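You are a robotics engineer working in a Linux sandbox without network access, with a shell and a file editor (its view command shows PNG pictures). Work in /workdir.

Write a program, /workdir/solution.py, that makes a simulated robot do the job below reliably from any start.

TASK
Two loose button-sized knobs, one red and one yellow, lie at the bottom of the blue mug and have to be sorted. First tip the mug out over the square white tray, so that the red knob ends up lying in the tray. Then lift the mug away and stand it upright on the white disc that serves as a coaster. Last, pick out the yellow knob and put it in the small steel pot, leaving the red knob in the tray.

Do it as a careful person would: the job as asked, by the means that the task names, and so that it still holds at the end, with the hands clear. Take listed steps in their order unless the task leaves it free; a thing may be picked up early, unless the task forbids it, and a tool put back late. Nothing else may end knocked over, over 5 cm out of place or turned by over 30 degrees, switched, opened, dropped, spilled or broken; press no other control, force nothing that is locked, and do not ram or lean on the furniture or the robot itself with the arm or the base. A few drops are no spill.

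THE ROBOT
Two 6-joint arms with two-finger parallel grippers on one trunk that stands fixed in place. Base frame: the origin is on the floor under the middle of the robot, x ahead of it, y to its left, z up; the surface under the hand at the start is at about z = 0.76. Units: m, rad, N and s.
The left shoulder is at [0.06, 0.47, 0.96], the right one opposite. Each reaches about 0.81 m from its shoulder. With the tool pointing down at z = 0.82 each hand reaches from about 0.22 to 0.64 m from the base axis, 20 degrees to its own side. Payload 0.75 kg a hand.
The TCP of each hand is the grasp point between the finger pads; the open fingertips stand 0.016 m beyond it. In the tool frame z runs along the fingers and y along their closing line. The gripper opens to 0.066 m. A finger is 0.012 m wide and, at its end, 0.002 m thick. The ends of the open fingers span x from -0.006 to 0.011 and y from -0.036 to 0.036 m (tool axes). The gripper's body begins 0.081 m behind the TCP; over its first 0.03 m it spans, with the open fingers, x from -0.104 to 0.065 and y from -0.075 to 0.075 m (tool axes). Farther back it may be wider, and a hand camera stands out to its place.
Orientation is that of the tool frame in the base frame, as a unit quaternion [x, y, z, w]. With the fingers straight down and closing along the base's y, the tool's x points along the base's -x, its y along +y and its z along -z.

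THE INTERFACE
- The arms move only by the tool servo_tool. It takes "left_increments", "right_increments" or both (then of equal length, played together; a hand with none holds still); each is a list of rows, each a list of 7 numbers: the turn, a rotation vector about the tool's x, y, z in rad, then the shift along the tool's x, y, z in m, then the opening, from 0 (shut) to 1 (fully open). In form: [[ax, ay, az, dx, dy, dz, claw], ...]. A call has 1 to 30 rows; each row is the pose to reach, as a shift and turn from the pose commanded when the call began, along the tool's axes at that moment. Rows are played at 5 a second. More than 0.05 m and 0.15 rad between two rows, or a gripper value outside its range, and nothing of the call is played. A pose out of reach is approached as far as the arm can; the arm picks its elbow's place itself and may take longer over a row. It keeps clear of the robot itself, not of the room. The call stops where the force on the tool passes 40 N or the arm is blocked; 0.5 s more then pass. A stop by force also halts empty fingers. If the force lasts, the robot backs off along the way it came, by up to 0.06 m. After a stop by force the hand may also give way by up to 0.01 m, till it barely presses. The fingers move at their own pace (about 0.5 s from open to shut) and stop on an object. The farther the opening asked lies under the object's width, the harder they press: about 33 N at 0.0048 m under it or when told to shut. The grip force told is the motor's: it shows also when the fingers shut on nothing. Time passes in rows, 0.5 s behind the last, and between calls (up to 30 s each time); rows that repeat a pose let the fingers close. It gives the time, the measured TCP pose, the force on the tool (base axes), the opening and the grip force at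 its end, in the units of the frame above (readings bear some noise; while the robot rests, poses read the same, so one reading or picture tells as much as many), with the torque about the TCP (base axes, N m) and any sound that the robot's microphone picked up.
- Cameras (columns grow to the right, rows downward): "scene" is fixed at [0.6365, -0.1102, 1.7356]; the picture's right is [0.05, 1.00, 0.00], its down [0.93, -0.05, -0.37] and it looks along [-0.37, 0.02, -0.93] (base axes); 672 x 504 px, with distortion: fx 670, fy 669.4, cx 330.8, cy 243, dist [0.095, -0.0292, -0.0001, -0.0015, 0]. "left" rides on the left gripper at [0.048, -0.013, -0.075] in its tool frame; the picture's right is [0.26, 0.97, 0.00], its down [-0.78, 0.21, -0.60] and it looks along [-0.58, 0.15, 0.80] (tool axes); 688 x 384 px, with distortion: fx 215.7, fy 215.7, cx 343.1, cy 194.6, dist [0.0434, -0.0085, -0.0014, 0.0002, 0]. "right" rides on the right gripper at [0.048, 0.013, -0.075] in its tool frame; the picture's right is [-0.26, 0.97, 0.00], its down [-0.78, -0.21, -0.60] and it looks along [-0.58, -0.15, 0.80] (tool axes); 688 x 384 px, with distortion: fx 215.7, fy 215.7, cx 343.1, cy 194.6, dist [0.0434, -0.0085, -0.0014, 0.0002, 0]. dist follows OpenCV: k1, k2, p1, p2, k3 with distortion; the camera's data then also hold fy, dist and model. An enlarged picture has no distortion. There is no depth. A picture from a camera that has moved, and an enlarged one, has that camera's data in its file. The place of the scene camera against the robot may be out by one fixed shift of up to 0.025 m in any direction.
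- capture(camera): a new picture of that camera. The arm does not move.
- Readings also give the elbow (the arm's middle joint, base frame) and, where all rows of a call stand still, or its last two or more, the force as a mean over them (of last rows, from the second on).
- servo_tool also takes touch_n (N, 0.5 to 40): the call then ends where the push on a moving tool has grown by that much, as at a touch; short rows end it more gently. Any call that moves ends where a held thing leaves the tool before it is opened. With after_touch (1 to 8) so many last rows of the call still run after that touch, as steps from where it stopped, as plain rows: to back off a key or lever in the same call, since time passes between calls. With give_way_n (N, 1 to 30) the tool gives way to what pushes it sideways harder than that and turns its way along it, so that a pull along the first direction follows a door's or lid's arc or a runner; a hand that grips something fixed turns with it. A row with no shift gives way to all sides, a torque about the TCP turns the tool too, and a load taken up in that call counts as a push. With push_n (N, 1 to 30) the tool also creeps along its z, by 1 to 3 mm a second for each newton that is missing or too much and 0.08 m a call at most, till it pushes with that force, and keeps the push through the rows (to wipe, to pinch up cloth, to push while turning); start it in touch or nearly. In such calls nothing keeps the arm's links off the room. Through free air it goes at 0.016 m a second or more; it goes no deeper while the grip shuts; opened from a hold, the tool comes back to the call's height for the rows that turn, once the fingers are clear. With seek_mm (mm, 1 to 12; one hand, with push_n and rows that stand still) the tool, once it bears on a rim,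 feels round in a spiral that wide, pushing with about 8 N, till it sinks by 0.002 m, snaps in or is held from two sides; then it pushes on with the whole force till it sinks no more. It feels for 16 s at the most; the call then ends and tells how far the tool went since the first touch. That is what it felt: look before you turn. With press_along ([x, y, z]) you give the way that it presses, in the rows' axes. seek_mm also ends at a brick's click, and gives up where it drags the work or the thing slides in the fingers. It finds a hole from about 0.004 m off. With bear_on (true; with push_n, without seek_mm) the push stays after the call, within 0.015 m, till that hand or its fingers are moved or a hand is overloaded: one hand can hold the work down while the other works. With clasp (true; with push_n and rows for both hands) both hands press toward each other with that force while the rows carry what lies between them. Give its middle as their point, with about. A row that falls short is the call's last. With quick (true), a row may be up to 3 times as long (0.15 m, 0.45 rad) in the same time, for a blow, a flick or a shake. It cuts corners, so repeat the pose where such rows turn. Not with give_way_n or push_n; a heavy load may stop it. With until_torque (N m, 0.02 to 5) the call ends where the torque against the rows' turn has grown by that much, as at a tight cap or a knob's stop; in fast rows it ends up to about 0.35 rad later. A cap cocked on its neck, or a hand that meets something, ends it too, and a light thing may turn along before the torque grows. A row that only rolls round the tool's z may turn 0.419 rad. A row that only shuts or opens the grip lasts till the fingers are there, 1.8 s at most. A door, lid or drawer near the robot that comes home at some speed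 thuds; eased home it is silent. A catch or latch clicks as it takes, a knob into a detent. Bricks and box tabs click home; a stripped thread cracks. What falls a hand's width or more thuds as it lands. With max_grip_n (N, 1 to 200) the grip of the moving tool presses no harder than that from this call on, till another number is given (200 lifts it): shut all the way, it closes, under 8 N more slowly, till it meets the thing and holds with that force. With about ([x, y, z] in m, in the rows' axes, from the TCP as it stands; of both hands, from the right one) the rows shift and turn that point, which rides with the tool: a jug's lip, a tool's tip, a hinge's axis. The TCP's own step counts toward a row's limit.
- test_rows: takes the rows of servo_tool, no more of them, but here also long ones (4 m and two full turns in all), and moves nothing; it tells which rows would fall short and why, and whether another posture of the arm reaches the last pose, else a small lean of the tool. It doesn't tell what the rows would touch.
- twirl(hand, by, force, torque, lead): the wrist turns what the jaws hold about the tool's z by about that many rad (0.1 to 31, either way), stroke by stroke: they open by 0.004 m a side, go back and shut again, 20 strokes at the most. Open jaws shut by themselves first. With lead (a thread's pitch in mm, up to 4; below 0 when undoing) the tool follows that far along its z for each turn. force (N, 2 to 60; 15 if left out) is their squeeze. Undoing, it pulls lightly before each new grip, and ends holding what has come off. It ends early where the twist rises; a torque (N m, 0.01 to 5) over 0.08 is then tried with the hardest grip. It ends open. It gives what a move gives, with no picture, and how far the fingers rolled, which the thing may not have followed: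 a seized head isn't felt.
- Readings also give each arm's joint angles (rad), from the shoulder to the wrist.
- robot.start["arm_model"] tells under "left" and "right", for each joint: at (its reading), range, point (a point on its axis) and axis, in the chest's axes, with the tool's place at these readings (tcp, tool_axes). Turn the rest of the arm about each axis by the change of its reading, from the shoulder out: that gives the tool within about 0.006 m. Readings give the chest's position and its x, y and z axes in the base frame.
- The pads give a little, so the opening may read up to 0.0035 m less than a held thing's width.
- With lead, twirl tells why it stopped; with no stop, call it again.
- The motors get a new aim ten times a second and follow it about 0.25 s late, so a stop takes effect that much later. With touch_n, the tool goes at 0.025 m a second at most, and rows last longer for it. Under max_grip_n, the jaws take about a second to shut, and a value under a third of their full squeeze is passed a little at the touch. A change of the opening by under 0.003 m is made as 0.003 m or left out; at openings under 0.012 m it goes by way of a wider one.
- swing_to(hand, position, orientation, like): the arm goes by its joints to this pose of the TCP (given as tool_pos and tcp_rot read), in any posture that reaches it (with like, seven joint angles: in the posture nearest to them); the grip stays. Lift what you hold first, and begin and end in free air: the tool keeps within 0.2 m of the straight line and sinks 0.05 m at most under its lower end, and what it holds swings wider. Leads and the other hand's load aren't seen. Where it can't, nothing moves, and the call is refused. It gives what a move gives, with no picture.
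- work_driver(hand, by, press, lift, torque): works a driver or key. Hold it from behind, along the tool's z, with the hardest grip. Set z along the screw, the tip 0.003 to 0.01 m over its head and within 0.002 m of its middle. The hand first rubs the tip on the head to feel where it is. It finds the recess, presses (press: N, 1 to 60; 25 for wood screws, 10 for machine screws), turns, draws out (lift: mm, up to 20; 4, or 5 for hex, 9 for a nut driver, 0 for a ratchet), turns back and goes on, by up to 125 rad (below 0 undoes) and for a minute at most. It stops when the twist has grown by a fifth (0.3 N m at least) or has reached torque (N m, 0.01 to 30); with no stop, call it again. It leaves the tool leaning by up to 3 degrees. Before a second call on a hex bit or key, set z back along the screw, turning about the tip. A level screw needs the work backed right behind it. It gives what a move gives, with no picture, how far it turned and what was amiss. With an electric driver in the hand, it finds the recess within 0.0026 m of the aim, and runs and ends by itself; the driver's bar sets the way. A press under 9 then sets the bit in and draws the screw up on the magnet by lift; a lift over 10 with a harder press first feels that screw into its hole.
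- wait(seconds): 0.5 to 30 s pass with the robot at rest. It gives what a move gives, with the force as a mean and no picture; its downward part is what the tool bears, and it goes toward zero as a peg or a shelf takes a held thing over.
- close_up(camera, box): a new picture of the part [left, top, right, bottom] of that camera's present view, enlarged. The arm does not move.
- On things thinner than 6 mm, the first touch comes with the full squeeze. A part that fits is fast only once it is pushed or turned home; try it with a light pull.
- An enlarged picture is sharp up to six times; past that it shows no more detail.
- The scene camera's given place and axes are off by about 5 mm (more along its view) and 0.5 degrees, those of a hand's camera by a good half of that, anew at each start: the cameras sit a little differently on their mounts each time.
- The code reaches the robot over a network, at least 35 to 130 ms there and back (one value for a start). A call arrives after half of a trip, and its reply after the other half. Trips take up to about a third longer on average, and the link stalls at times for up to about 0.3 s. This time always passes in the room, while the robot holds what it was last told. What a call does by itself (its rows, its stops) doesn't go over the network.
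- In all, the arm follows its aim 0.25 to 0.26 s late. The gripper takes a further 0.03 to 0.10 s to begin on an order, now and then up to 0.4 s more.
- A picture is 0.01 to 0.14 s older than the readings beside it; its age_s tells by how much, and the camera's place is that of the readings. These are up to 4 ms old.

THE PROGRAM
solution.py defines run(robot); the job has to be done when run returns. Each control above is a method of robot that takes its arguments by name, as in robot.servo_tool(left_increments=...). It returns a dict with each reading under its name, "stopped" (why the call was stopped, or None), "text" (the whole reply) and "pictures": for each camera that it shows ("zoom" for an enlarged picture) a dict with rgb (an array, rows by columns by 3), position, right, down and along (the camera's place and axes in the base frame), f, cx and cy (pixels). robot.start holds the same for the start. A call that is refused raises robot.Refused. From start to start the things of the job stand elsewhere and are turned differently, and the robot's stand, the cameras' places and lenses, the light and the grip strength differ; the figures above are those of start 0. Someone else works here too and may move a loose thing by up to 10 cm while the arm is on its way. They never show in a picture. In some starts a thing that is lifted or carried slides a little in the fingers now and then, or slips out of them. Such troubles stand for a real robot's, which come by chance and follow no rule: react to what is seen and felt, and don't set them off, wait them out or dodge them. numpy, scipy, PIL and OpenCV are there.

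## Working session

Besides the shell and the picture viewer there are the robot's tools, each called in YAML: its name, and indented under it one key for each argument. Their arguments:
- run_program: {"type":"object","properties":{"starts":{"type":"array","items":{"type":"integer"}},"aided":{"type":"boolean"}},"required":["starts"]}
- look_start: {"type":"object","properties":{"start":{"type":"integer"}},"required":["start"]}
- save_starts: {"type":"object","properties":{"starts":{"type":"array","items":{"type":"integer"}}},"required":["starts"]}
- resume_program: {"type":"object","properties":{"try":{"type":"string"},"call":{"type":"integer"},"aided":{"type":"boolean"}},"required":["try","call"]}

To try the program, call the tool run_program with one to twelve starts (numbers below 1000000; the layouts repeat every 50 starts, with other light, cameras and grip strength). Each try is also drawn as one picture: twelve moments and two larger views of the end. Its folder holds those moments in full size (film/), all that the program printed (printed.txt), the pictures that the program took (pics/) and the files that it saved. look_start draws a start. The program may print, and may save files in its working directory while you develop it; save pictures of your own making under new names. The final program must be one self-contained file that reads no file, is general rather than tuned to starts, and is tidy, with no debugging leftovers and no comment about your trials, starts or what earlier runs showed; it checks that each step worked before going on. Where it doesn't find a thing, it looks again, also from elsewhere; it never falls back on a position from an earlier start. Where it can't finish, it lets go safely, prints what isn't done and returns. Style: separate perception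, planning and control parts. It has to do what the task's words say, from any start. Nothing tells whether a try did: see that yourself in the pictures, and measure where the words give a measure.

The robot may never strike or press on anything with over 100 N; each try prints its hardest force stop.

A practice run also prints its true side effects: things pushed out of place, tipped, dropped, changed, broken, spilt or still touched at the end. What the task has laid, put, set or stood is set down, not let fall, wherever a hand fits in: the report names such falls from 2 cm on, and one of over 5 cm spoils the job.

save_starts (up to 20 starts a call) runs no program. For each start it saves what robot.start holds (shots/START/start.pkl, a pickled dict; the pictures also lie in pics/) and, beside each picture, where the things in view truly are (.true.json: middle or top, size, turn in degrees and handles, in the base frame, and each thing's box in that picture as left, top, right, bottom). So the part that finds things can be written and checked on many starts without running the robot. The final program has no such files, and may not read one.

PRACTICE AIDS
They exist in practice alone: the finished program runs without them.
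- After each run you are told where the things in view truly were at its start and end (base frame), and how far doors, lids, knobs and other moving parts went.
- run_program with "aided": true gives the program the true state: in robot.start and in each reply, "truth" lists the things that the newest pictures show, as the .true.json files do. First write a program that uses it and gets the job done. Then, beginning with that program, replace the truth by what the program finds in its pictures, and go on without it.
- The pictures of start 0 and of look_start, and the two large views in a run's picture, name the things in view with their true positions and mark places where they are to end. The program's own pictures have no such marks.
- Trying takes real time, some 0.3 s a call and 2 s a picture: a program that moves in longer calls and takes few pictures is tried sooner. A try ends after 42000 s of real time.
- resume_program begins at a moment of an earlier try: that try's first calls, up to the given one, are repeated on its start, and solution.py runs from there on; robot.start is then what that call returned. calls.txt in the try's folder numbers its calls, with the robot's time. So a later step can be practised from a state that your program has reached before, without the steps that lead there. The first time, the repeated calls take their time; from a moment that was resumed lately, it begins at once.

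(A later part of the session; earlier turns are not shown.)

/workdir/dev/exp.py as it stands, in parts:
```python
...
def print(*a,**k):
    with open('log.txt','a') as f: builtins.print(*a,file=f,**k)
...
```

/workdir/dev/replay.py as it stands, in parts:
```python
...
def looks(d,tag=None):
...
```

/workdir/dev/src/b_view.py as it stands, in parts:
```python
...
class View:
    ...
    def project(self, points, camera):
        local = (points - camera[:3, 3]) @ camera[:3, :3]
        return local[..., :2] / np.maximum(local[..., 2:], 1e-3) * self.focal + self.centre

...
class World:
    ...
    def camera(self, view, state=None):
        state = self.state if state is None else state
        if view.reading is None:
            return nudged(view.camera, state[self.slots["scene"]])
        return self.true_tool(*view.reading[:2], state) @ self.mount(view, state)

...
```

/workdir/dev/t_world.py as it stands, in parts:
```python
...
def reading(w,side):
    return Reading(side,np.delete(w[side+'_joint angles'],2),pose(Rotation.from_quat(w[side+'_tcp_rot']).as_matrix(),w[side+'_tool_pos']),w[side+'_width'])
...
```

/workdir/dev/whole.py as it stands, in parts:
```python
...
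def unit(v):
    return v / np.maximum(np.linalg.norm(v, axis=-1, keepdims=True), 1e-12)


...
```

```bash
cd /workdir && cat dev/src/c_plan.py
```

```text
# ======================================================================================
# Planning: the room as obstacles, ways through it, grips and places
# ======================================================================================

# Joint ranges, a little inside the true ones and away from a straight elbow or wrist.
LOWEST = np.array([-2.9, -1.7, 0.42, -2.9, 0.3, -2.9])
HIGHEST = np.array([2.9, 1.15, 2.95, 2.9, 2.1, 2.9])
# The devices behind the things, and the robot's own platform.
DEVICE_TOP, PLATFORM_FRONT, PLATFORM_TOP = 0.838, 0.19, 0.835
RIM_DEPTH, RIM_OPENING = 0.02, 0.034

Obstacle = namedtuple("Obstacle", "top distance")
Grip = namedtuple("Grip", "tool opening")


def lattice(low, high, spacing=0.015):
    """Points on the surface of a box."""
    axes = [np.linspace(a, b, int(np.ceil((b - a) / spacing)) + 1) for a, b in zip(low, high)]
    points = np.array(list(itertools.product(*axes)))
    return points[(np.isclose(points, low) | np.isclose(points, high)).any(axis=1)]


# Finger rail, hand camera, the bracket opposite it, and the housing, in the tool's frame.
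HAND_PARTS = [lattice((-0.037, -0.075, -0.118), (0.031, 0.075, -0.098)), lattice((0.034, -0.027, -0.105), (0.063, 0.027, -0.078)),
              lattice((-0.12, -0.023, -0.15), (-0.04, 0.023, -0.103)), lattice((-0.035, -0.032, -0.17), (0.03, 0.032, -0.12))]
MUG_POINTS = np.vstack([ring(MUG_RADIUS, height, 20)[0] for height in np.linspace(0, MUG_HEIGHT, 5)] + [np.zeros((1, 3))]
                       + [HANDLE + [0.005, s * 0.008, 0] for s in (1, -1)])


def finger_points(width):
    levels = np.linspace(FINGER[0][0], FINGER[-1][0], 11)
    table = np.array(FINGER[::-1]).T
    sections = [(z, np.interp(z, table[0], table[1]), np.interp(z, table[0], table[2])) for z in levels] + FINGER_ROOT
    return np.vstack([finger_corners(width, sign, sections) for sign in (1, -1)])


def hand_points(width, load=None):
    """The hand, and the points of what it holds, in the tool's frame."""
    return np.vstack([finger_points(width), *HAND_PARTS] + ([] if load is None else [load]))


def round_obstacle(centre, radius, top):
    return Obstacle(top, lambda p: np.hypot(*(p[:, :2] - centre[:2]).T) - radius)


class Room:
    """The obstacles as they stand now: shapes on the table, each up to its top."""

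    def __init__(self, world, without=(), knobs=()):
        self.world = world
        tray = inverse(world.thing("tray"))
        wall = (TRAY_HALF + TRAY_INNER) / 2

        def from_tray_middle(points):
            return np.abs(apply(tray, points)[:, :2]).max(axis=1)

        self.floors = [Obstacle(TABLE, lambda p: -np.ones(len(p))), Obstacle(TABLE + TRAY_FLOOR, lambda p: from_tray_middle(p) - wall)]
        self.obstacles = [Obstacle(TABLE + TRAY_HEIGHT, lambda p: np.abs(from_tray_middle(p) - wall) - (TRAY_HALF - wall)),
                          Obstacle(DEVICE_TOP, lambda p: world.free_span[1] - p[:, 0]),
                          Obstacle(PLATFORM_TOP, lambda p: p[:, 0] - PLATFORM_FRONT)]
        if "pot" not in without:
            self.obstacles.append(round_obstacle(world.place("pot"), POT_RADIUS + 0.001, TABLE + POT_HEIGHT))
        if "mug" in world.known and "mug" not in without:
            mug = world.thing("mug")
            self.obstacles += [round_obstacle(mug[:3, 3], MUG_RADIUS, mug[2, 3] + MUG_HEIGHT),
                               round_obstacle(apply(mug, 0.055 * X), 0.021, mug[2, 3] + 0.087)]
        self.obstacles += [round_obstacle(knob.centre, KNOB_RADIUS + 0.002, knob.centre[2] + KNOB_RADIUS) for knob in knobs]

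    @staticmethod
    def spheres(side, tool, points):
        """Centres and radii that cover the hand's points, the wrist and the forearm."""
        options = postures(side, tool)
        wrist = tool[:3, 3] - HAND_LENGTH * tool[:3, 2]
        elbow = arm_chain(side, options[0])[0] if options else wrist
        arm = wrist + np.linspace(0, 0.6, 7)[:, None] * (elbow - wrist)
        return np.vstack([apply(tool, points), arm]), np.r_[np.zeros(len(points)), np.full(len(arm), 0.04)]

    def gap(self, centres, radii=0.0):
        """The least distance of spheres from the obstacles; the floors don't count."""
        gaps = []
        for top, distance in self.obstacles:
            beside, above = distance(centres), centres[:, 2] - top
            gaps.append((np.hypot(beside.clip(0), above.clip(0)) + np.maximum(beside, above).clip(None, 0) - radii).min())
        return min(gaps)

    def clearance(self, side, tool, points):
        return self.gap(*self.spheres(side, tool, points))

    def lowest(self, side, tool, points, margin):
        """The lowest height of the tool at which everything stays `margin` away from obstacles and floors."""
        centres, radii = self.spheres(side, tool, points)
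        rise = -np.inf
        for top, distance in self.floors + self.obstacles:
            square = (radii + margin) ** 2 - distance(centres).clip(0) ** 2
            rise = np.max((top + np.sqrt(square.clip(0)) - centres[:, 2])[square > 0], initial=rise)
        return tool[2, 3] + rise

    def raised(self, side, path, points, margin, slope=0.012):
        """The path, lifted where it comes too near anything, with ramps before and behind."""
        heights = np.array([max(tool[2, 3], self.lowest(side, tool, points, margin)) for tool in path])
        rises = heights - [tool[2, 3] for tool in path]
        index = np.arange(len(path))
        rises = (rises - slope * (np.abs(index[:, None] - index) - 1).clip(0)).max(axis=1)
        return [shifted(tool, rise * Z) for tool, rise in zip(path, rises)]


def within_limits(joints):
    return joints is not None and bool(((joints > LOWEST) & (joints < HIGHEST)).all())


def posture(world, side, tool):
    """The joint readings for a true pose of the tool, with the wrist bent the usual way; None if out of reach."""
    options = postures(side, tool)
    joints = world.joints_for(side, tool, options[0]) if options else None
    return joints if within_limits(joints) else None


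def strain(joints):
    """A measure that rises from 0 as the joints come near their limits."""
    return np.square((1 - np.minimum(joints - LOWEST, HIGHEST - joints) / 0.5).clip(0)).sum()


def track(world, side, path):
    """The postures along a path; None if it leaves the arm's reach or a joint would have to jump."""
    result = []
    for tool in path:
        result.append(posture(world, side, tool))
        if result[-1] is None or np.abs(result[-1] - result[-2:][0]).max() > 0.7:
            return None
    return result


def transit(room, side, start, goal, points, margin):
    """A way between two poses, led by the joints and lifted over what stands between; None if there is none."""
    world = room.world
    ends = [world.joints_for(side, tool, options[0]) for tool in (start, goal) for options in [postures(side, tool)] if options]
    if len(ends) < 2 or ends[0] is None or ends[1] is None:
        return None
    count = int(max(2, np.abs(ends[1] - ends[0]).max() / 0.13, np.linalg.norm((goal - start)[:3, 3]) / 0.02))
    path = []
    for share in np.linspace(0, 1, count + 1):
        tool = world.true_tool(side, ends[0] + share * (ends[1] - ends[0]))
        tool[2, 3] = start[2, 3] + share * (goal - start)[2, 3]
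        path.append(tool)
    path = room.raised(side, path, points, margin) + [goal]
    return path if all(postures(side, tool) for tool in path) and track(world, side, path[3:]) else None


def backed(tool, distance):
    return shifted(tool, -distance * tool[:3, 2])


def vantages(world, side, target, distance):
    """Poses from which the hand's camera has a clear view of a point, the steepest first."""
    outward = bearing(target - SHOULDER[side])
    for lean, swerve in sorted(itertools.product((-0.15, 0.1, 0.35, 0.6), (0, 0.6, -0.6)), key=lambda o: o[0] + 0.3 * abs(o[1])):
        axes = pointing(outward + swerve, lean)
        tool = pose(axes, target - axes @ (np.array([0.048, 0, -0.075]) + distance * unit(np.array([-0.2, 0, 1]))))
        joints = posture(world, side, tool)
        if joints is not None and joints[2] > LOWEST[2] + 0.15:
            yield tool


def rim_grips():
    """Upright pinches of the mug's wall, away from the handle: their azimuth and the tool in the mug's frame."""
    for azimuth, sign in itertools.product(np.radians(np.arange(60, 301, 15)), (1, -1)):
        outward = heading(azimuth)
        axes = np.c_[np.cross(sign * outward, -Z), sign * outward, -Z]
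        yield azimuth, pose(axes, (MUG_RADIUS - 0.0025) * outward + (MUG_HEIGHT - RIM_DEPTH) * Z)


def rim_grip_cost(room, side, mug, grip, above=0.07):
    """How awkward it is to take or leave the mug so; infinite if it can't be done."""
    tool = mug @ grip
    joints = [posture(room.world, side, backed(tool, distance)) for distance in (0, above)]
    gap = room.clearance(side, tool, hand_points(RIM_OPENING)) if joints[0] is not None and joints[1] is not None else 0
    return strain(joints[1]) + 3 * max(0, 1 - gap / 0.025) ** 2 if gap > 0.004 else np.inf


def ranked(options):
    """From pairs of cost and choice, the possible choices, the cheapest first."""
    return [choice for cost, choice in sorted(options, key=lambda option: option[0]) if np.isfinite(cost)]


def plan_rim_grips(room, side):
    """Ways to take the standing mug, the best first."""
    mug = room.world.thing("mug")
    return ranked((rim_grip_cost(room, side, mug, grip) + 0.3 * np.cos(azimuth), (azimuth, grip)) for azimuth, grip in rim_grips())


def plan_handover(room):
    """A free spot, in the tray or beside it, where the right hand can leave the mug and the left can take it."""
    world, options = room.world, []
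    foot = ring(MUG_RADIUS, 0, 20)[0]
    for x, y in itertools.product(np.arange(0.28, 0.46, 0.01), np.arange(-0.12, 0.14, 0.01)):
        spot = np.array([x, y, world.level([x, y])])
        gap = min(room.gap(spot + foot), np.hypot(*(spot - world.place("disc"))[:2]) - DISC_RADIUS - MUG_RADIUS)
        if gap > 0.012 and (spot[2] > TABLE or x > world.free_span[0] + MUG_RADIUS):
            reach = np.array([np.hypot(*(spot - shoulder)[:2]) for shoulder in SHOULDER.values()])
            options.append((np.square((reach - [0.5, 0.52]).clip(0) / 0.05).sum() + np.square(max(0, 0.045 - gap) / 0.015), spot))
    return ranked(options)[:1]


def plan_set_down(room, side, start, grip, spot):
    """A low way to stand the held mug on a spot: the path to above it, and the tool's last pose."""
    points, options = hand_points(MUG_WALL, apply(inverse(grip), MUG_POINTS)), []
    for yaw in np.arange(24) * np.pi / 12:
        mug = upright(spot, yaw)
        gap = room.gap(apply(mug, MUG_POINTS))
        cost = rim_grip_cost(room, side, mug, grip, 0.05) + 3 * max(0, 1 - gap / 0.025) ** 2 if gap > 0.004 else np.inf
        options.append((cost + 0.15 * np.linalg.norm(twist_between(start, mug @ grip)[:3]), (cost, mug @ grip)))
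    ways = []
    for cost, tool in ranked(options)[:10]:
        path = transit(room, side, start, backed(tool, 0.03), points, 0.02)
        if path:
            ways.append((cost + 0.01 * len(path) + 20 * max(step[2, 3] - tool[2, 3] for step in path), (path, tool)))
    return ranked(ways)[0] if ways else None


def tipped(azimuth, grip, direction, tilt, lip):
    """The tool's pose with the mug's pinched side uppermost, its foot toward `direction` and its lip at a point."""
    axes = turn(Z * direction) @ turn(-Y * tilt) @ turn(-Z * azimuth)
    return pose(axes, lip - axes @ (MUG_HEIGHT * Z - MUG_RADIUS * heading(azimuth))) @ grip


def plan_tipping(room, side, start, azimuth, grip, steepest):
    """A way to tip the held mug out low over the tray, in three parts: into line, up to level, and beyond."""
    world, points = room.world, hand_points(MUG_WALL, apply(inverse(grip), MUG_POINTS))
    tray, pouring, level, margin = world.thing("tray"), np.radians(106), np.radians(96), 0.011

    def low(direction, tilt, lip, margin):
        tool = tipped(azimuth, grip, direction, tilt, lip)
        for _ in range(2):
            tool[2, 3] = room.lowest(side, tool, points, margin)
        return tool

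    options = []
    for u, v, direction in itertools.product(*[np.linspace(-0.06, 0.06, 7)] * 2, np.radians(np.arange(-180, 180, 10))):
        lip = apply(tray, np.array([u, v, 0.05]))
        if np.cos(direction - bearing(lip - SHOULDER[side])) < 0:
            continue
        tool = tipped(azimuth, grip, direction, pouring, lip)
        joints = posture(world, side, tool)
        if joints is not None:
            height = low(direction, pouring, lip, margin)[2, 3] - tool[2, 3]
            # The knobs shoot on beyond the lip; they should come down in the middle of the tray.
            miss = np.hypot(*(lip - 0.045 * heading(direction) - tray[:3, 3])[:2])
            options.append((height / 0.01 + (miss / 0.035) ** 2 + strain(joints), (direction, lip)))
    for direction, lip in ranked(options)[:60]:
        beyond = [low(direction, tilt, lip, margin) for tilt in np.arange(level, steepest, 0.035)]
        wrists = [backed(tool, HAND_LENGTH)[:3, 3] for tool in (start, beyond[0])]
        tilting = []
        for share in np.linspace(0, 1, 25):
            tool = tipped(azimuth, grip, direction, share * level, lip)
            tool[:2, 3] = (wrists[0] + share * (wrists[1] - wrists[0]) + HAND_LENGTH * tool[:3, 2])[:2]
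            tool[2, 3] = room.lowest(side, tool, points, 0.028 - 0.012 * share ** 4)
            tilting.append(tool)
        tilting = room.raised(side, tilting, points, 0.016)
        if track(world, side, tilting + beyond):
            lining_up = transit(room, side, start, tilting[0], points, 0.02)
            if lining_up:
                return lining_up, tilting, beyond
    return None
```

```bash
cd /workdir && cat dev/src/d_control.py dev/src/e_job.py
```

```text
# ======================================================================================
# Control: the hands and the cameras
# ======================================================================================

def reading_of(reply, side):
    tool = pose(Rotation.from_quat(reply[side + "_tcp_rot"]).as_matrix(), reply[side + "_tool_pos"])
    return Reading(side, np.delete(reply[side + "_joint angles"], 2), tool, reply[side + "_width"])


class Hand:
    """One arm. Its methods take true poses and make up for the sag and friction of the soft joints."""

    def __init__(self, robot, world, side):
        self.robot, self.world, self.side = robot, world, side
        self.reading = reading_of(robot.start, side)
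        self.aim = self.reading.tool
        self.opening = 1.0
        # The way each joint last moved, and what it has lagged beyond the expected drag.
        self.sense, self.trim = np.zeros(6), np.zeros(6)
        # The points of what it holds, in the tool's frame, and whether that is heavy.
        self.load, self.laden = None, False

    @property
    def tool(self):
        return self.world.true_tool(self.side, self.reading.joints)

    @property
    def points(self):
        return hand_points(self.reading.width, self.load)

    def bodies(self):
        """The arm's parts, each as points round a convex body."""
        elbow, wrist, _ = arm_chain(self.side, self.reading.joints)
        ball = lattice(np.full(3, -0.04), np.full(3, 0.04), 0.08)
        parts = [finger_points(self.reading.width), *HAND_PARTS]
        return ([apply(self.tool, part + 0.008 * unit(part - part.mean(axis=0))) for part in parts]
                + [np.vstack([a + ball, b + ball]) for a, b in ((SHOULDER[self.side], elbow), (elbow, wrist))])

    def command_for(self, joints):
        """What the arm has to be told so that it comes to rest at these readings."""
        _, wrist, tool = arm_chain(self.side, joints)
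        lever = np.hypot(*((wrist + tool[:3, 3]) / 2 - SHOULDER[self.side])[:2]) * (1 + 0.2 * self.laden)
        sag = np.array([0, -0.053 * lever, -0.0066 * (1 + self.laden), 0, 0, 0])
        friction = np.array([0.001, 0.04 * lever, 0.008, 0.002, 0.003, 0.002])
        return tool_at(self.side, joints + sag + friction * self.sense + self.trim)

    def play(self, aims, **options):
        """Send poses, as the arm reads them, to the robot. Tells whether it went all the way."""
        for first in range(0, len(aims), 30):
            steps = [inverse(self.aim) @ aim for aim in aims[first:first + 30]]
            rows = [[*turn_vector(step[:3, :3]).tolist(), *step[:3, 3].tolist(), self.opening] for step in steps]
            reply = self.robot.servo_tool(**{self.side + "_increments": rows}, **options)
            self.reading, self.aim = reading_of(reply, self.side), aims[first + len(steps) - 1]
            if reply["stopped"] or "out of reach" in reply["text"]:
                self.aim, self.trim = self.reading.tool, np.zeros(6)
                return False
        return True

    def follow(self, path, step=0.03, angle=0.14):
        """Move along straight lines through true poses, by at most `step` and `angle` a row."""
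        joints = turning_point = self.reading.joints
        aims, last = [self.aim], self.tool
        for goal in path:
            for tool in between(last, goal, step, angle):
                joints = self.world.joints_for(self.side, tool, joints)
                if joints is None:
                    return False
                moves = np.abs(joints - turning_point) > 0.003
                self.sense = np.where(moves, np.sign(joints - turning_point), self.sense)
                turning_point = np.where(moves, joints, turning_point)
                aims += between(aims[-1], self.command_for(joints), 0.045, 0.145)
            last = goal
        return self.play(aims[1:] + aims[-1:])

    def settle(self, goal, within, tries=5):
        """Correct what lag is left till the tool is at the goal. For free air only."""
        for _ in range(tries):
            error = twist_between(self.tool, goal)
            if np.linalg.norm(error[3:]) < within and np.linalg.norm(error[:3]) < 0.03:
                return True
            joints = self.world.joints_for(self.side, goal, self.reading.joints)
            if joints is None:
                return False
            self.trim = (self.trim + 0.6 * (joints - self.reading.joints)).clip(-0.025, 0.025)
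            if not self.follow([goal]):
                return False
        return np.linalg.norm((self.tool - goal)[:3, 3]) < within + 0.004

    def relax(self):
        """Stop pressing on whatever the hand has met."""
        self.sense = np.zeros(6)
        aim = self.command_for(self.reading.joints)
        self.play(between(self.aim, aim, 0.045, 0.145))

    def grip(self, width):
        """Open or shut the fingers to a width; returns the width they come to."""
        self.opening = float(np.clip(width / FULL_OPENING, 0, 1))
        self.play([self.aim] * 3)
        return self.reading.width


class Cameras:
    """Takes pictures and blanks out the arms in them."""

    def __init__(self, robot, world, hands):
        self.robot, self.world, self.hands = robot, world, hands
        self.latest = {}

    def view(self, name, box=None):
        if box is None:
            picture = self.robot.capture(camera=name)["pictures"][name]
        else:
            picture = self.robot.close_up(camera=name, box=box)["pictures"]["zoom"]
        view = View(picture, self.hands[name].reading if name in self.hands else None)
        camera = self.world.camera(view)
        for side, hand in self.hands.items():
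            for body in ([] if side == name else hand.bodies()) + ([] if hand.load is None else [apply(hand.tool, hand.load)]):
                view.hide(body, camera)
        return view

    def look(self, name, *wanted):
        """Update the world from a new picture; returns the names of what it showed."""
        self.latest[name] = self.view(name)
        return self.world.observe(self.latest[name], wanted)

    def zoom(self, name, points):
        """An enlarged picture of these points, from a camera that has just looked; None if they are out of its view."""
        view = self.latest[name]
        pixels = view.project(points, self.world.camera(view))
        low, high = np.maximum(pixels.min(axis=0) - 4, 0), np.minimum(pixels.max(axis=0) + 4, view.size - 1)
        return self.view(name, np.r_[low, high].astype(int).tolist()) if (high - low).min() > 20 else None


# ======================================================================================
# The job
# ======================================================================================

class Job:
    """The steps of the job. Each looks before it acts and checks what came of it."""

    def __init__(self, robot):
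        self.robot, self.world = robot, World()
        self.hands = {side: Hand(robot, self.world, side) for side in SHOULDER}
        self.left, self.right = self.hands["left"], self.hands["right"]
        self.cameras = Cameras(robot, self.world, self.hands)

    # ---- moving and looking ----

    @staticmethod
    def lookout(side, x=0.23, y=0.32, z=1.17, lean=0.2, inward=0.3):
        """A pose high on a hand's own side, from which its camera overlooks the table."""
        sign = np.sign(SHOULDER[side][1])
        return pose(pointing(-sign * inward, lean), [x, sign * y, z])

    def travel(self, hand, goal):
        path = transit(Room(self.world), hand.side, hand.tool, goal, hand.points, 0.025)
        return path is not None and hand.follow(path, step=0.04)

    def park(self, hand):
        hand.opening = 1.0
        return self.travel(hand, self.lookout(hand.side))

    def survey(self):
        """Find all four things, from as many places as it takes."""
        for hand in self.hands.values():
            hand.follow([self.lookout(hand.side)], step=0.04)
        for place in (None, (0.26, 0.2, 1.12, 0.15, 0.0), (0.3, 0.36, 1.08, 0.0, 0.6), (0.22, 0.25, 1.2, 0.35, -0.2)):
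            for name in ("right", "left", "scene") if place else ("scene", "right", "left"):
                if place and name in self.hands:
                    self.hands[name].follow([self.lookout(name, *place)], step=0.04)
                self.cameras.look(name, *self.unconfirmed())
            if place and not self.unconfirmed():
                break
        if self.world.known != set(OUTLINES):
            raise Failure("not found: " + ", ".join(sorted(set(OUTLINES) - self.world.known)))
        self.world.widen_free_span()

    def unconfirmed(self):
        return [name for name in OUTLINES if len(self.world.witnesses[name]) < 2]

    def locate(self, hand, name, distance=0.3):
        """Bring a thing before a hand's camera, looking from elsewhere if it isn't where it was."""
        handle_seen = name != "mug"
        for attempt in range(6):
            target = self.world.place(name) + 0.04 * Z
            options = list(vantages(self.world, hand.side, target, distance + 0.02 * attempt))
            arrived = options and self.travel(hand, options[attempt % len(options)])
            seen = self.cameras.look(hand.side, name) if arrived else set()
            handle_seen |= "handle" in seen
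            if not (name in seen and handle_seen):
                for other in {"scene", *self.hands} - {hand.side}:
                    handle_seen |= "handle" in self.cameras.look(other, *({name} - seen))
            if name in seen and handle_seen and np.hypot(*(self.world.place(name) - target)[:2]) < 0.04:
                return
        raise Failure("the %s can't be found" % name)

    # ---- the mug ----

    def take_mug(self, hand, suits=None):
        """Pinch the mug's wall and lift it a little. Returns the pinch's azimuth and the tool in the mug's frame."""
        for _ in range(4):
            hand.opening = 1.0
            self.locate(hand, "mug")
            self.world.widen_free_span()
            room = Room(self.world, without=["mug"])
            options = (option for option in plan_rim_grips(room, hand.side) if suits is None or suits(room, *option))
            azimuth, grip = next(options, (None, None))
            if grip is None:
                raise Failure("the mug can't be reached")
            planned = self.world.thing("mug")
            if not self.close_in(hand, grip, planned):
                continue
            tool = self.world.thing("mug") @ grip
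            hand.follow([tool], step=0.012)
            hand.settle(tool, 0.003, tries=2)
            if 0.002 < hand.grip(0) < 0.009:
                self.world.known.discard("mug")
                hand.load, hand.laden = apply(inverse(grip), MUG_POINTS), True
                hand.follow([backed(tool, 0.03)], step=0.008)
                if hand.reading.width > 0.002:
                    return azimuth, grip
            self.let_go(hand, tool @ inverse(grip))
        raise Failure("the mug can't be gripped")

    def close_in(self, hand, grip, planned):
        """Come down to just over the mug's rim, watching that it stays where it was."""
        hand.opening = RIM_OPENING / FULL_OPENING
        for height in (0.075, 0.05):
            goal = backed(self.world.thing("mug") @ grip, height)
            if not ((self.travel(hand, goal) if height > 0.06 else hand.follow([goal])) and hand.settle(goal, 0.004)):
                return False
            seen = self.cameras.look(hand.side)
            shift = twist_between(planned, self.world.thing("mug"))
            if "mug" not in seen and height < 0.06 or np.linalg.norm(shift[3:]) > 0.02 or abs(shift[2]) > 0.3:
                return False
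        goal = backed(self.world.thing("mug") @ grip, 0.05)
        return hand.follow([goal]) and hand.settle(goal, 0.0025)

    def let_go(self, hand, mug):
        """Open the fingers and rise out of the mug, which is taken to stand at the given pose."""
        hand.grip(RIM_OPENING)
        hand.load, hand.laden = None, False
        self.world.assume("mug", [*mug[:2, 3], bearing(mug[:3, 0])], [0.006, 0.006, 0.15])
        hand.follow([backed(hand.tool, 0.065)], step=0.015)

    def stand_mug(self, hand, grip, spot):
        """Carry the mug low to a spot and set it down there."""
        way = plan_set_down(Room(self.world), hand.side, hand.tool, grip, spot)
        if way is None:
            raise Failure("there is no way to set the mug down")
        path, tool = way
        hand.follow(path, step=0.02, angle=0.1)
        hand.settle(path[-1], 0.003)
        hand.follow([backed(tool, 0.01)], step=0.007)
        hand.follow([backed(tool, -0.008)], step=0.004)
        hand.relax()
        self.let_go(hand, hand.tool @ inverse(grip))

    def bring_mug(self):
        """The right hand passes the mug to where the left can reach it."""
        _, grip = self.take_mug(self.right)
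        for name in ("scene", "left"):
            self.cameras.look(name, "tray")
        self.stand_mug(self.right, grip, plan_handover(Room(self.world))[0])
        self.park(self.right)

    def tip_mug(self):
        hand, steepest = self.left, np.radians(120)

        def suits(room, azimuth, grip):
            return plan_tipping(room, hand.side, backed(self.world.thing("mug") @ grip, 0.03), azimuth, grip, steepest)

        azimuth, grip = self.take_mug(hand, suits)
        lining_up, tilting, beyond = plan_tipping(Room(self.world), hand.side, hand.tool, azimuth, grip, steepest)
        hand.follow(lining_up, step=0.02, angle=0.1)
        hand.follow(tilting, step=0.02, angle=0.08)
        hand.settle(tilting[-1], 0.004)
        hand.follow(beyond[:8], angle=0.012)
        hand.follow(beyond[8:], angle=0.03)
        self.robot.wait(seconds=1.0)
        hand.follow([shifted(tool, 0.015 * Z) for tool in (tilting + beyond)[::-1]], step=0.02, angle=0.08)
        return grip
```

```bash
cd /workdir && cat solution.py dev/wrap.py dev/replay.py dev/build.sh dev/lg.sh; ls dev runs
```

```text
import sys; sys.path.insert(0,'/workdir/dev')
from wrap import *
def run(robot):
    robot=instrument(robot);J=Job(robot);W=J.world
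    def held(side,grip):
        J.cameras.hands[side].load,l=None,J.cameras.hands[side].load
        robot.dump('held',J.cameras.view(side),W,grip=grip);J.cameras.hands[side].load=l
    tm=J.take_mug
    def take(hand,suits=None):
        r=tm(hand,suits);held(hand.side,r[1]);return r
    J.take_mug=take
    try:
        J.survey()
        J.locate(J.left,'pot');J.park(J.left)
        J.bring_mug()
        grip=J.tip_mug();held('left',grip)
        for n in('scene','right'): J.cameras.look(n,'disc')
        J.stand_mug(J.left,grip,J.world.place('disc'))
        J.left.opening=1.0
        J.locate(J.left,'mug');J.park(J.left)
        corners=apply(W.thing('tray'),lattice((-.12,-.12,0),(.12,.12,.03),1))
        def shot(name,pts):
            J.cameras.look(name);v=J.cameras.zoom(name,pts)
            if v: robot.dump('knob',v,W)
        shot('scene',corners);ks=[t for t in robot.truth if t['name']=='spare knob']
        shot('right',corners)
        J.locate(J.left,'tray',0.33);shot('left',corners)
        for k in ks:
            c=np.array(k['centre']);box=c+lattice([-.035]*3,[.035]*3,1)
            o=list(vantages(W,'left',c,0.2))
            if o and J.travel(J.left,o[0]): shot('left',box)
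            for lean in(0,.3,.6):
                t=backed(pose(pointing(bearing(c-SHOULDER['left']),lean),c+.008*Z),.05)
                if posture(W,'left',t) is not None and Room(W).clearance('left',t,J.left.points)>.005:
                    J.left.opening=.55
                    if J.travel(J.left,t): shot('left',box)
                    J.left.opening=1.0
                    break
    except Exception: log(traceback.format_exc())
"""dev-only logging wrapper round the robot and the job"""
import sys,copy,pickle,builtins,time,traceback,functools; sys.path.insert(0,'/workdir/dev')
import whole
from whole import *
from t_world import truths,err
np.set_printoptions(precision=3,suppress=True,linewidth=200)
def log(*a):
    with open('log.txt','a') as f: builtins.print(*a,file=f)
class Spy:
    def __init__(s,robot): s.r=robot;s.start=robot.start;s.n=0;s.t=0;s.truth=None;s.Refused=robot.Refused
    def __getattr__(s,name):
        f=getattr(s.r,name)
        def call(**k):
            r=f(**k);s.n+=1;s.t=r.get('time',s.t)
            if name in('capture','close_up'): s.truth=r.get('truth')
            else:
                extra=[l[:230] for l in r['text'].split('\n') if not l.startswith(('left_','right_','chest','time','right joints allow','left joints allow','stops so far'))]
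                if extra or r['stopped']: log('   !! #%d t=%.1f'%(s.n,s.t),r['stopped'],extra)
            return r
        return call
def brief(truth):
    o=''
    for t in truth or []:
        if 'centre' in t and t['name'] in('mug','spare knob'): o+=' | %s %.3f %.3f %.3f t%d y%d'%(t['name'][-4:],*t['centre'],t['tilt'],t['yaw'])
    return o
def instrument(robot,keep=False):
    spy=Spy(robot);views=[]
    def wrapm(cls,name,after):
        f=getattr(cls,name)
        @functools.wraps(f)
        def g(self,*a,**k):
            t0=time.process_time()
            if cls is whole.Job: log('> %s #%d t=%.1f'%(name,spy.n,spy.t),*[getattr(x,'side',x) for x in a if isinstance(x,(str,whole.Hand))])
            r=f(self,*a,**k)
            if after: after(self,a,k,r,time.process_time()-t0)
            return r
        setattr(cls,name,g)
    for n,f in list(vars(whole.Job).items()):
        if callable(f) and not isinstance(f,staticmethod) and not n.startswith('_') and n not in('travel',): wrapm(whole.Job,n,None)
    def moved(h,goal,tag,r):
        e=twist_between(goal,h.tool)
        log('   %s %s #%d %s at'%(h.side[0],tag,spy.n,'' if r else 'FAILED'),goal[:3,3],'err',(e[3:]*1e3).round(1),'%.1f°'%np.degrees(np.linalg.norm(e[:3])),'q',h.reading.joints.round(1),'w %.1f'%(h.reading.width*1e3))
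    depth=[0];st=whole.Hand.settle
    def settle(h,goal,*a,**k):
        depth[0]+=1;n=spy.n;r=st(h,goal,*a,**k);depth[0]-=1
        if spy.n>n: moved(h,goal,'settle x%d'%(spy.n-n),r)
        return r
    whole.Hand.settle=settle
    wrapm(whole.Hand,'follow',lambda h,a,k,r,dt: depth[0] or moved(h,a[0][-1],'follow',r))
    wrapm(whole.Hand,'grip',lambda h,a,k,r,dt: log('   grip %.3f -> %.4f'%(a[0],r)))
    def looked(W,a,k,r,dt):
        v=a[0];log('   look #%d'%spy.n,v.reading.side if v.reading else 'scene',list(a[1]) if len(a)>1 else '','->',','.join(sorted(r)),'|',err(W,truths(spy.truth or [])),brief(spy.truth))
    wrapm(whole.World,'observe',looked)
    vi=whole.View.__init__
    def vinit(v,picture,reading=None):
        vi(v,picture,reading);v.picture=picture
    whole.View.__init__=vinit
    ob=whole.World.observe
    def observe(W,v,wanted=()):
        dump('look',v,W,wanted=list(wanted))
        return ob(W,v,wanted)
    whole.World.observe=observe
    def dump(tag,v,W,**k):
        pic=dict(v.picture);pic['rgb']=cv2.imencode('.png',pic['rgb'])[1]
        with open('looks.pkl','ab') as f: pickle.dump(dict(tag=tag,n=spy.n,picture=pic,reading=v.reading and tuple(v.reading),clear=cv2.imencode('.png',v.clear)[1],world=copy.deepcopy(W.__dict__),truth=spy.truth,**k),f)
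    spy.dump=dump
    return spy
"""load the looks recorded by wrap.py"""
import sys,pickle,glob; sys.path.insert(0,'/workdir/dev')
from whole import *
from t_world import truths,err,draw
def looks(d,tag=None):
    with open(d+'/looks.pkl','rb') as f:
        while True:
            try: r=pickle.load(f)
            except EOFError: return
            if tag and r['tag']!=tag: continue
            pic=dict(r['picture']);pic['rgb']=cv2.imdecode(pic['rgb'],1)
            v=View(pic,r['reading'] and Reading(*r['reading']));v.clear=cv2.imdecode(r['clear'],0)
            W=World();w=dict(r['world'])
            if 'swell' in w['slots']:
                k=np.concatenate([w['slots'][n] for n in W.slots]);w.update(slots=W.slots,state=w['state'][k],covariance=w['covariance'][np.ix_(k,k)])
            W.__dict__.update(w);r['W']=W;r['v']=v;r['raw']=pic['rgb']
            yield r
if __name__=='__main__':
    d=glob.glob('/workdir/runs/%s*'%sys.argv[1])[0];ns=[int(a) for a in sys.argv[2:]];ims=[]
    for r in looks(d,'look'):
        if ns and r['n'] not in ns: continue
        seen=r['W'].observe(r['v'],r['wanted']);print(r['n'],r['v'].reading.side if r['v'].reading else 'scene',sorted(seen),err(r['W'],truths(r['truth'] or [])))
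        ims.append(cv2.resize(draw(r['W'],r['v'],seen),(688,440)) if r['v'].reading is None else cv2.copyMakeBorder(cv2.resize(draw(r['W'],r['v'],seen),(688,384)),0,56,0,0,0))
    while len(ims)%2: ims.append(ims[0]*0)
    cv2.imwrite('/tmp/m.png',np.vstack([np.hstack(ims[i:i+2]) for i in range(0,len(ims),2)])[...,::-1])
#!/bin/bash
# concatenate parts
cd /workdir
cat dev/src/*.py > dev/whole.py
if [ "$1" = final ]; then cp dev/whole.py solution.py; fi
#!/bin/bash
# lg.sh RUN [pattern to start at] [width]
f=$(ls -d /workdir/runs/$1*|head -1)/log.txt
if [ -n "$2" ]; then sed -n "/$2/,\$p" $f; else cat $f; fi | sed -E 's/ +/ /g; s/ q \[[^]]*\]//' | cut -c1-${3:-190}
dev:
__pycache__
build.sh
core0.py
errfit.py
exp.py
fing.py
fit0.py
lg.sh
lib.py
mont.py
pnp.py
replay.py
src
t_bias.py
t_edges.py
t_held.py
t_rimbias.py
t_scene.py
t_shape.py
t_world.py
whole.py
wrap.py

runs:
002_start4
003_start8
004_start8
005_start1
005_start8
006_start8
007_start0
007_start13
007_start2
007_start3
007_start5
007_start7
008_start3
009_start3
010_start8
011_start8
012_start1
012_start14
013_start3
014_start3
015_start3
016_start0
016_start3
016_start5
017_start0
017_start1
017_start2
017_start4
017_start6
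017_start7
```

```bash
cd /workdir && cat dev/t_world.py | head -60; cat > dev/t_knobview.py <<'EOF'
import sys; sys.path.insert(0,'/workdir/dev')
from replay import *
ims=[]
for a in sys.argv[1:]:
    d=glob.glob('/workdir/runs/%s*'%a)[0]
    for r in looks(d,'knob'):
        v=r['v'];im=r['raw'].copy();cam=r['W'].camera(v)
        ks=[t for t in r['truth'] or [] if t['name']=='spare knob']
        print(a,r['n'],v.reading.side if v.reading else 'scene',im.shape,v.focal.round(),[(np.round(t['centre'],3).tolist(),t['tilt'],t['yaw']) for t in ks])
        cv2.putText(im,'%s #%d'%(a,r['n']),(5,20),0,.6,(0,255,0),2)
        ims.append(cv2.resize(im,(516,287)))
while len(ims)%3: ims.append(ims[0]*0)
cv2.imwrite('/tmp/m.png',np.vstack([np.hstack(ims[i:i+3]) for i in range(0,len(ims),3)])[...,::-1])
EOF
python3 dev/t_knobview.py 017_start0 017_start1; python3 -c "
import sys; sys.path.insert(0,'/workdir/dev')
from replay import *
r=next(looks('/workdir/runs/017_start0','knob'));print(r['truth'])"
```

```text
import sys,pickle,time; sys.path.insert(0,'/workdir/dev')
from whole import *
np.set_printoptions(precision=4,suppress=True,linewidth=200)
def reading(w,side):
    return Reading(side,np.delete(w[side+'_joint angles'],2),pose(Rotation.from_quat(w[side+'_tcp_rot']).as_matrix(),w[side+'_tool_pos']),w[side+'_width'])
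def truths(tr):
    o={}
    for t in tr:
        if 'centre' not in t: continue
        n={'mug':'mug','badge tub':'tray','blank disc':'disc','cleaning pot':'pot'}.get(t['name'])
        if n:
            c=np.array(t['centre'][:2]);y=np.radians(t['yaw'])
            if n=='mug': c=c-0.019*heading(y)[:2]
            o[n]=np.r_[c,y]
    return o
def draw(W,v,seen):
    im=np.ascontiguousarray((v.rgb*(0.6+0.4*v.clear[...,None])).astype(np.uint8));cam=W.camera(v)
    for n in W.known:
        o=placed(W.outline(n,apply(inverse(W.thing(n)),cam[:3,3]),W.state),W.thing(n))
        for p in v.project(o.points,cam):
            if np.abs(p).max()<3000: cv2.circle(im,tuple(int(a) for a in p*16),16,(0,255,0) if n in seen else (255,0,0),-1,cv2.LINE_AA,4)
    return im
def err(W,T):
    s=''
    for n in('tray','disc','pot','mug'):
        if n in W.known and n in T:
            e=W.state[W.slots[n]]-T[n];a=wrap(e[2]) if n=='mug' else wrap(4*e[2])/4 if n=='tray' else 0
            s+=' %s %5.1f %5.1f'%(n,e[0]*1e3,e[1]*1e3)+(' %5.1f°'%np.degrees(a) if n in('mug','tray') else '')
    return s
if __name__=='__main__':
  for d in sys.argv[1:]:
    log=pickle.load(open(d+'/log.pkl','rb'));T={}
    for s,w,c in log: T={**truths(c['truth']),**T}
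    W=World();ims=[];print(d)
    for s,w,c in log:
        t0=time.time();v=View(c['pictures'][s],None if s=='scene' else reading(w,s))
        seen=W.observe(v,[n for n in OUTLINES if n not in W.known])
        print('  %5s %.1fs %-28s'%(s,time.time()-t0,','.join(sorted(seen))),err(W,T))
        ims.append(cv2.resize(draw(W,v,seen),(688,440)))
    while len(ims)%3: ims.append(ims[0]*0)
    cv2.imwrite('/tmp/w_%s.png'%d.split('/')[-1],np.vstack([np.hstack(ims[i:i+3]) for i in range(0,len(ims),3)])[...,::-1])
017_start0 76 scene (506, 672, 3) [1679. 1679.] [([0.33, -0.096, 0.772], 0, -24.0), ([0.356, 0.023, 0.772], 180, -155.0)]
017_start0 78 right (382, 688, 3) [668. 668.] [([0.33, -0.096, 0.772], 0, -24.0), ([0.356, 0.023, 0.772], 180, -155.0)]
017_start0 82 left (382, 688, 3) [495. 495.] [([0.33, -0.096, 0.772], 0, -24.0), ([0.356, 0.023, 0.772], 180, -155.0)]
017_start0 85 left (382, 688, 3) [519. 519.] [([0.33, -0.096, 0.772], 0, -24.0), ([0.356, 0.023, 0.772], 180, -155.0)]
017_start0 88 left (382, 688, 3) [396. 396.] [([0.33, -0.096, 0.772], 0, -24.0), ([0.356, 0.023, 0.772], 180, -155.0)]
017_start0 91 left (382, 688, 3) [545. 545.] [([0.33, -0.096, 0.772], 0, -24.0), ([0.356, 0.023, 0.772], 180, -155.0)]
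017_start0 94 left (382, 688, 3) [425. 425.] [([0.33, -0.096, 0.772], 0, -24.0), ([0.356, 0.023, 0.772], 180, -155.0)]
017_start1 75 scene (506, 672, 3) [1684. 1684.] [([0.303, -0.008, 0.773], 97, -62.0), ([0.323, 0.051, 0.773], 97, 18.0)]
017_start1 77 right (382, 688, 3) [664. 664.] [([0.303, -0.008, 0.773], 97, -62.0), ([0.323, 0.051, 0.773], 97, 18.0)]
017_start1 81 left (382, 688, 3) [487. 487.] [([0.303, -0.008, 0.773], 97, -62.0), ([0.323, 0.051, 0.773], 97, 18.0)]
017_start1 84 left (382, 688, 3) [532. 532.] [([0.303, -0.008, 0.773], 97, -62.0), ([0.323, 0.051, 0.773], 97, 18.0)]
017_start1 87 left (382, 688, 3) [420. 420.] [([0.303, -0.008, 0.773], 97, -62.0), ([0.323, 0.051, 0.773], 97, 18.0)]
017_start1 90 left (382, 688, 3) [513. 513.] [([0.303, -0.008, 0.773], 97, -62.0), ([0.323, 0.051, 0.773], 97, 18.0)]
017_start1 93 left (382, 688, 3) [418. 418.] [([0.303, -0.008, 0.773], 97, -62.0), ([0.323, 0.051, 0.773], 97, 18.0)]
[{'name': 'mug', 'centre': [0.471, 0.188, 0.809], 'size': [0.116, 0.078, 0.095], 'yaw': 109.0, 'tilt': 0, 'foot_top_z': [0.761, 0.856], 'handles': [[0.454, 0.238, 0.817]]}, {'name': 'badge tub', 'centre': [0.402, -0.07, 0.775], 'size': [0.24, 0.24, 0.03], 'yaw': -82.0, 'tilt': 0, 'foot_top_z': [0.76, 0.79]}, {'name': 'spare knob', 'centre': [0.33, -0.096, 0.772], 'size': [0.02, 0.02, 0.016], 'yaw': -24.0, 'tilt': 0, 'foot_top_z': [0.764, 0.78]}, {'name': 'badge tub', 'top': [0.402, -0.07, 0.763], 'size': [0.228, 0.228], 'yaw': -82.0}, {'name': 'blank disc', 'centre': [0.481, 0.169, 0.761], 'size': [0.12, 0.12, 0.001], 'yaw': -90.0, 'tilt': 0, 'foot_top_z': [0.76, 0.761]}, {'name': 'spare knob', 'centre': [0.356, 0.023, 0.772], 'size': [0.02, 0.02, 0.016], 'yaw': -155.0, 'tilt': 180, 'foot_top_z': [0.764, 0.78]}, {'name': 'cleaning pot', 'centre':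 [0.357, 0.151, 0.803], 'size': [0.096, 0.094, 0.085], 'yaw': -101.0, 'tilt': 0, 'foot_top_z': [0.76, 0.845]}]
```

View /tmp/m.png

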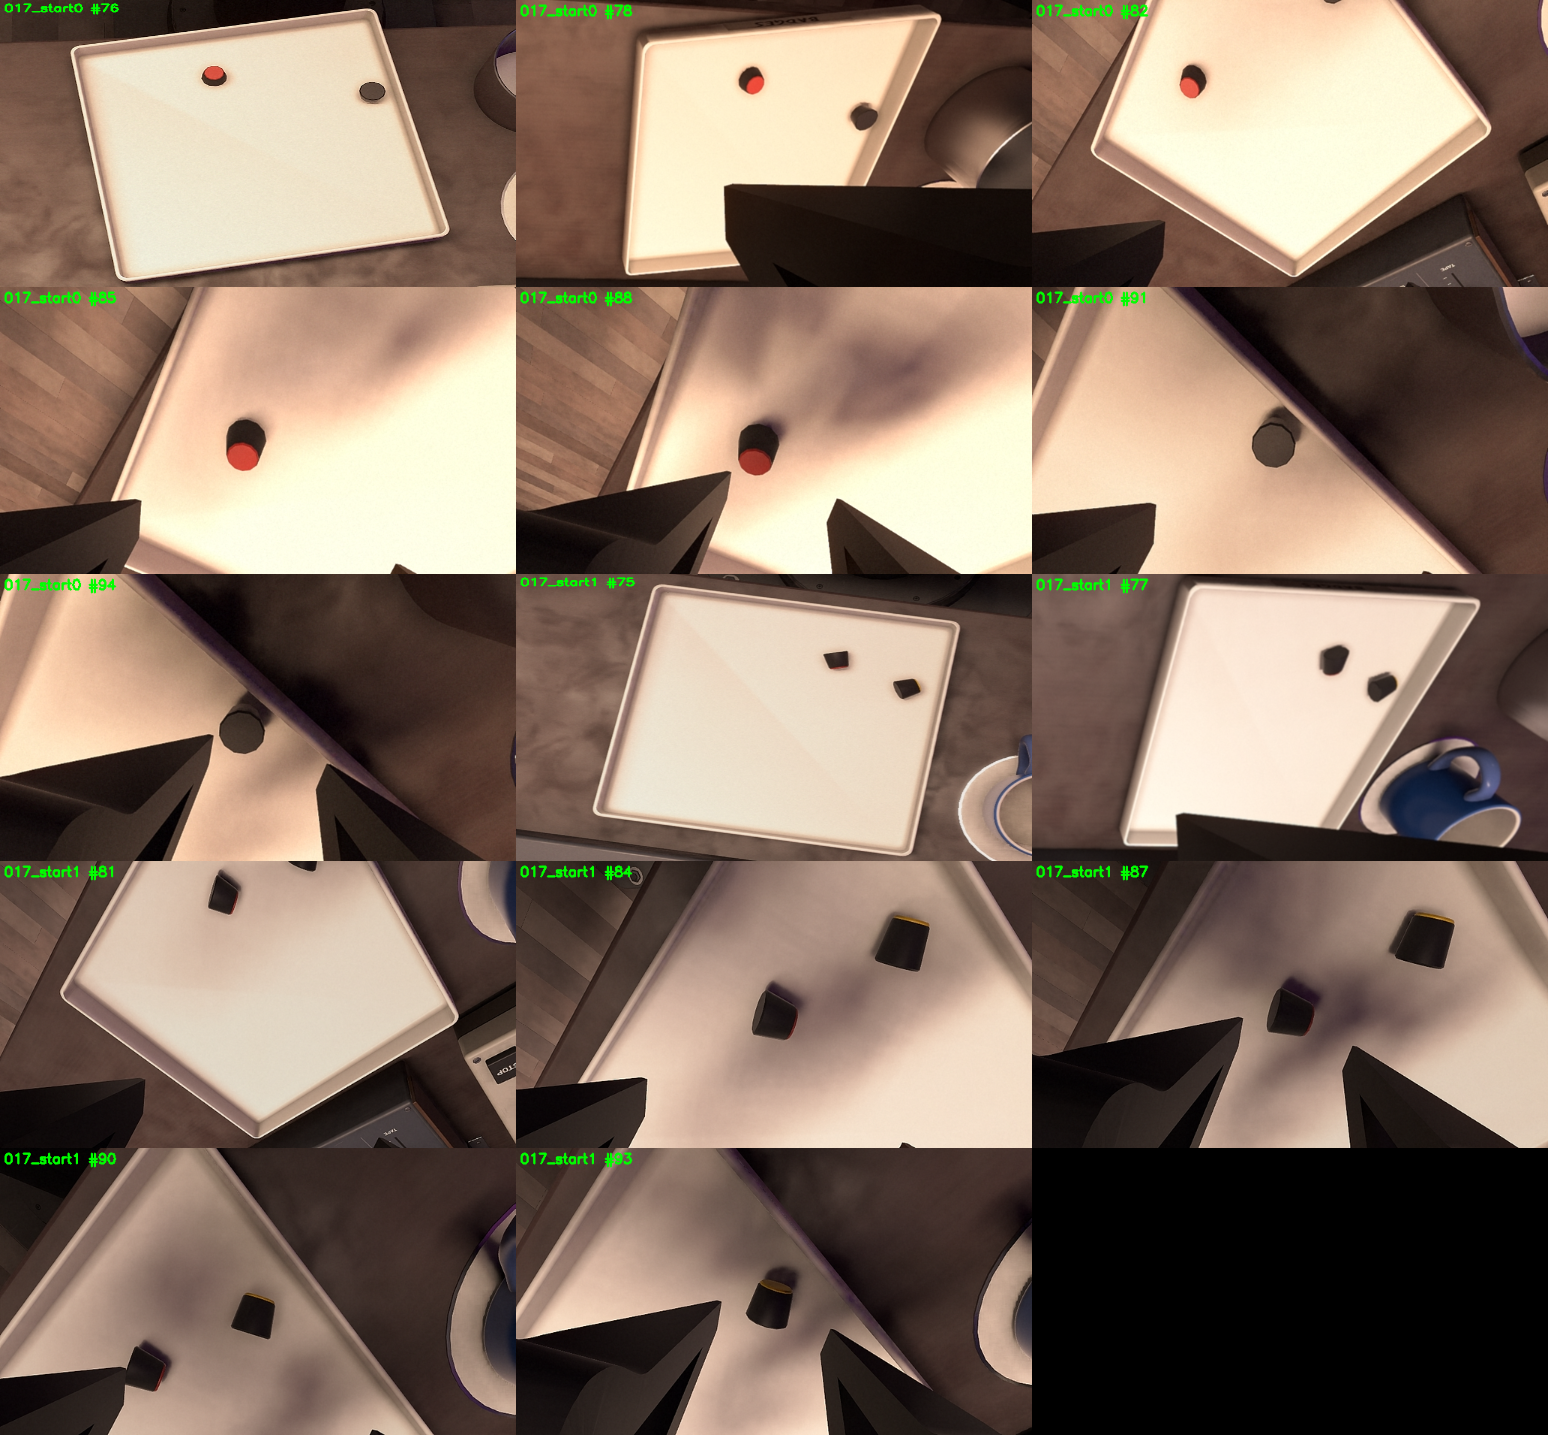

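```bash
cd /workdir && cat > dev/t_knobcrop.py <<'EOF'
import sys; sys.path.insert(0,'/workdir/dev')
from replay import *
ims=[]
for d in sorted(glob.glob('/workdir/runs/01[67]*')):
    try: rs=list(looks(d,'knob'))
    except Exception as e: print(d,e);continue
    for i,r in enumerate(rs):
        v=r['v'];cam=r['W'].camera(v)
        ks=[t for t in r['truth'] or [] if t['name']=='spare knob']
        if i==0: print(d,[(np.round(t['centre'],3).tolist(),t['tilt'],t['yaw']) for t in ks])
        for t in ks:
            if t['tilt']<170: continue
            c=np.array(t['centre']);p=v.project(c,cam);s=v.focal[0]/np.linalg.norm(c-cam[:3,3])*.025
            if (p<0).any() or (p>v.size).any(): continue
            M=np.array([[100/s,0,100-p[0]*100/s],[0,100/s,100-p[1]*100/s]])
            im=cv2.warpAffine(r['raw'],M,(200,200),flags=cv2.INTER_CUBIC);im=(255*(im/255.)**.6).astype(np.uint8)
            ang=np.degrees(np.arccos(unit(cam[:3,3]-c)[2]))
            cv2.putText(im,'%s #%d %d'%(d[-2:],r['n'],ang),(5,20),0,.5,(0,255,0),1);ims.append(im)
while len(ims)%7: ims.append(ims[0]*0)
cv2.imwrite('/tmp/m.png',np.vstack([np.hstack(ims[i:i+7]) for i in range(0,len(ims),7)])[...,::-1])
EOF
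python3 dev/t_knobcrop.py
```

```text
/workdir/runs/016_start3 [([0.251, 0.006, 0.773], 97, 25.0), ([0.301, -0.074, 0.772], 180, -171.0)]
/workdir/runs/016_start5 [([0.359, -0.173, 0.773], 97, 152.0), ([0.357, -0.106, 0.772], 180, -123.0)]
/workdir/runs/017_start0 [([0.33, -0.096, 0.772], 0, -24.0), ([0.356, 0.023, 0.772], 180, -155.0)]
/workdir/runs/017_start1 [([0.303, -0.008, 0.773], 97, -62.0), ([0.323, 0.051, 0.773], 97, 18.0)]
/workdir/runs/017_start2 [([0.265, -0.077, 0.773], 97, -154.0), ([0.351, 0.008, 0.772], 0, 126.0)]
/workdir/runs/017_start4 [([0.309, -0.027, 0.78], 97, 145.0), ([0.28, -0.04, 0.78], 97, 127.0)]
/workdir/runs/017_start6 [([0.366, 0.009, 0.772], 0, -33.0), ([0.287, -0.085, 0.772], 0, -124.0)]
/workdir/runs/017_start7 [([0.365, -0.025, 0.773], 97, -158.0), ([0.419, -0.06, 0.773], 97, 69.0)]
```

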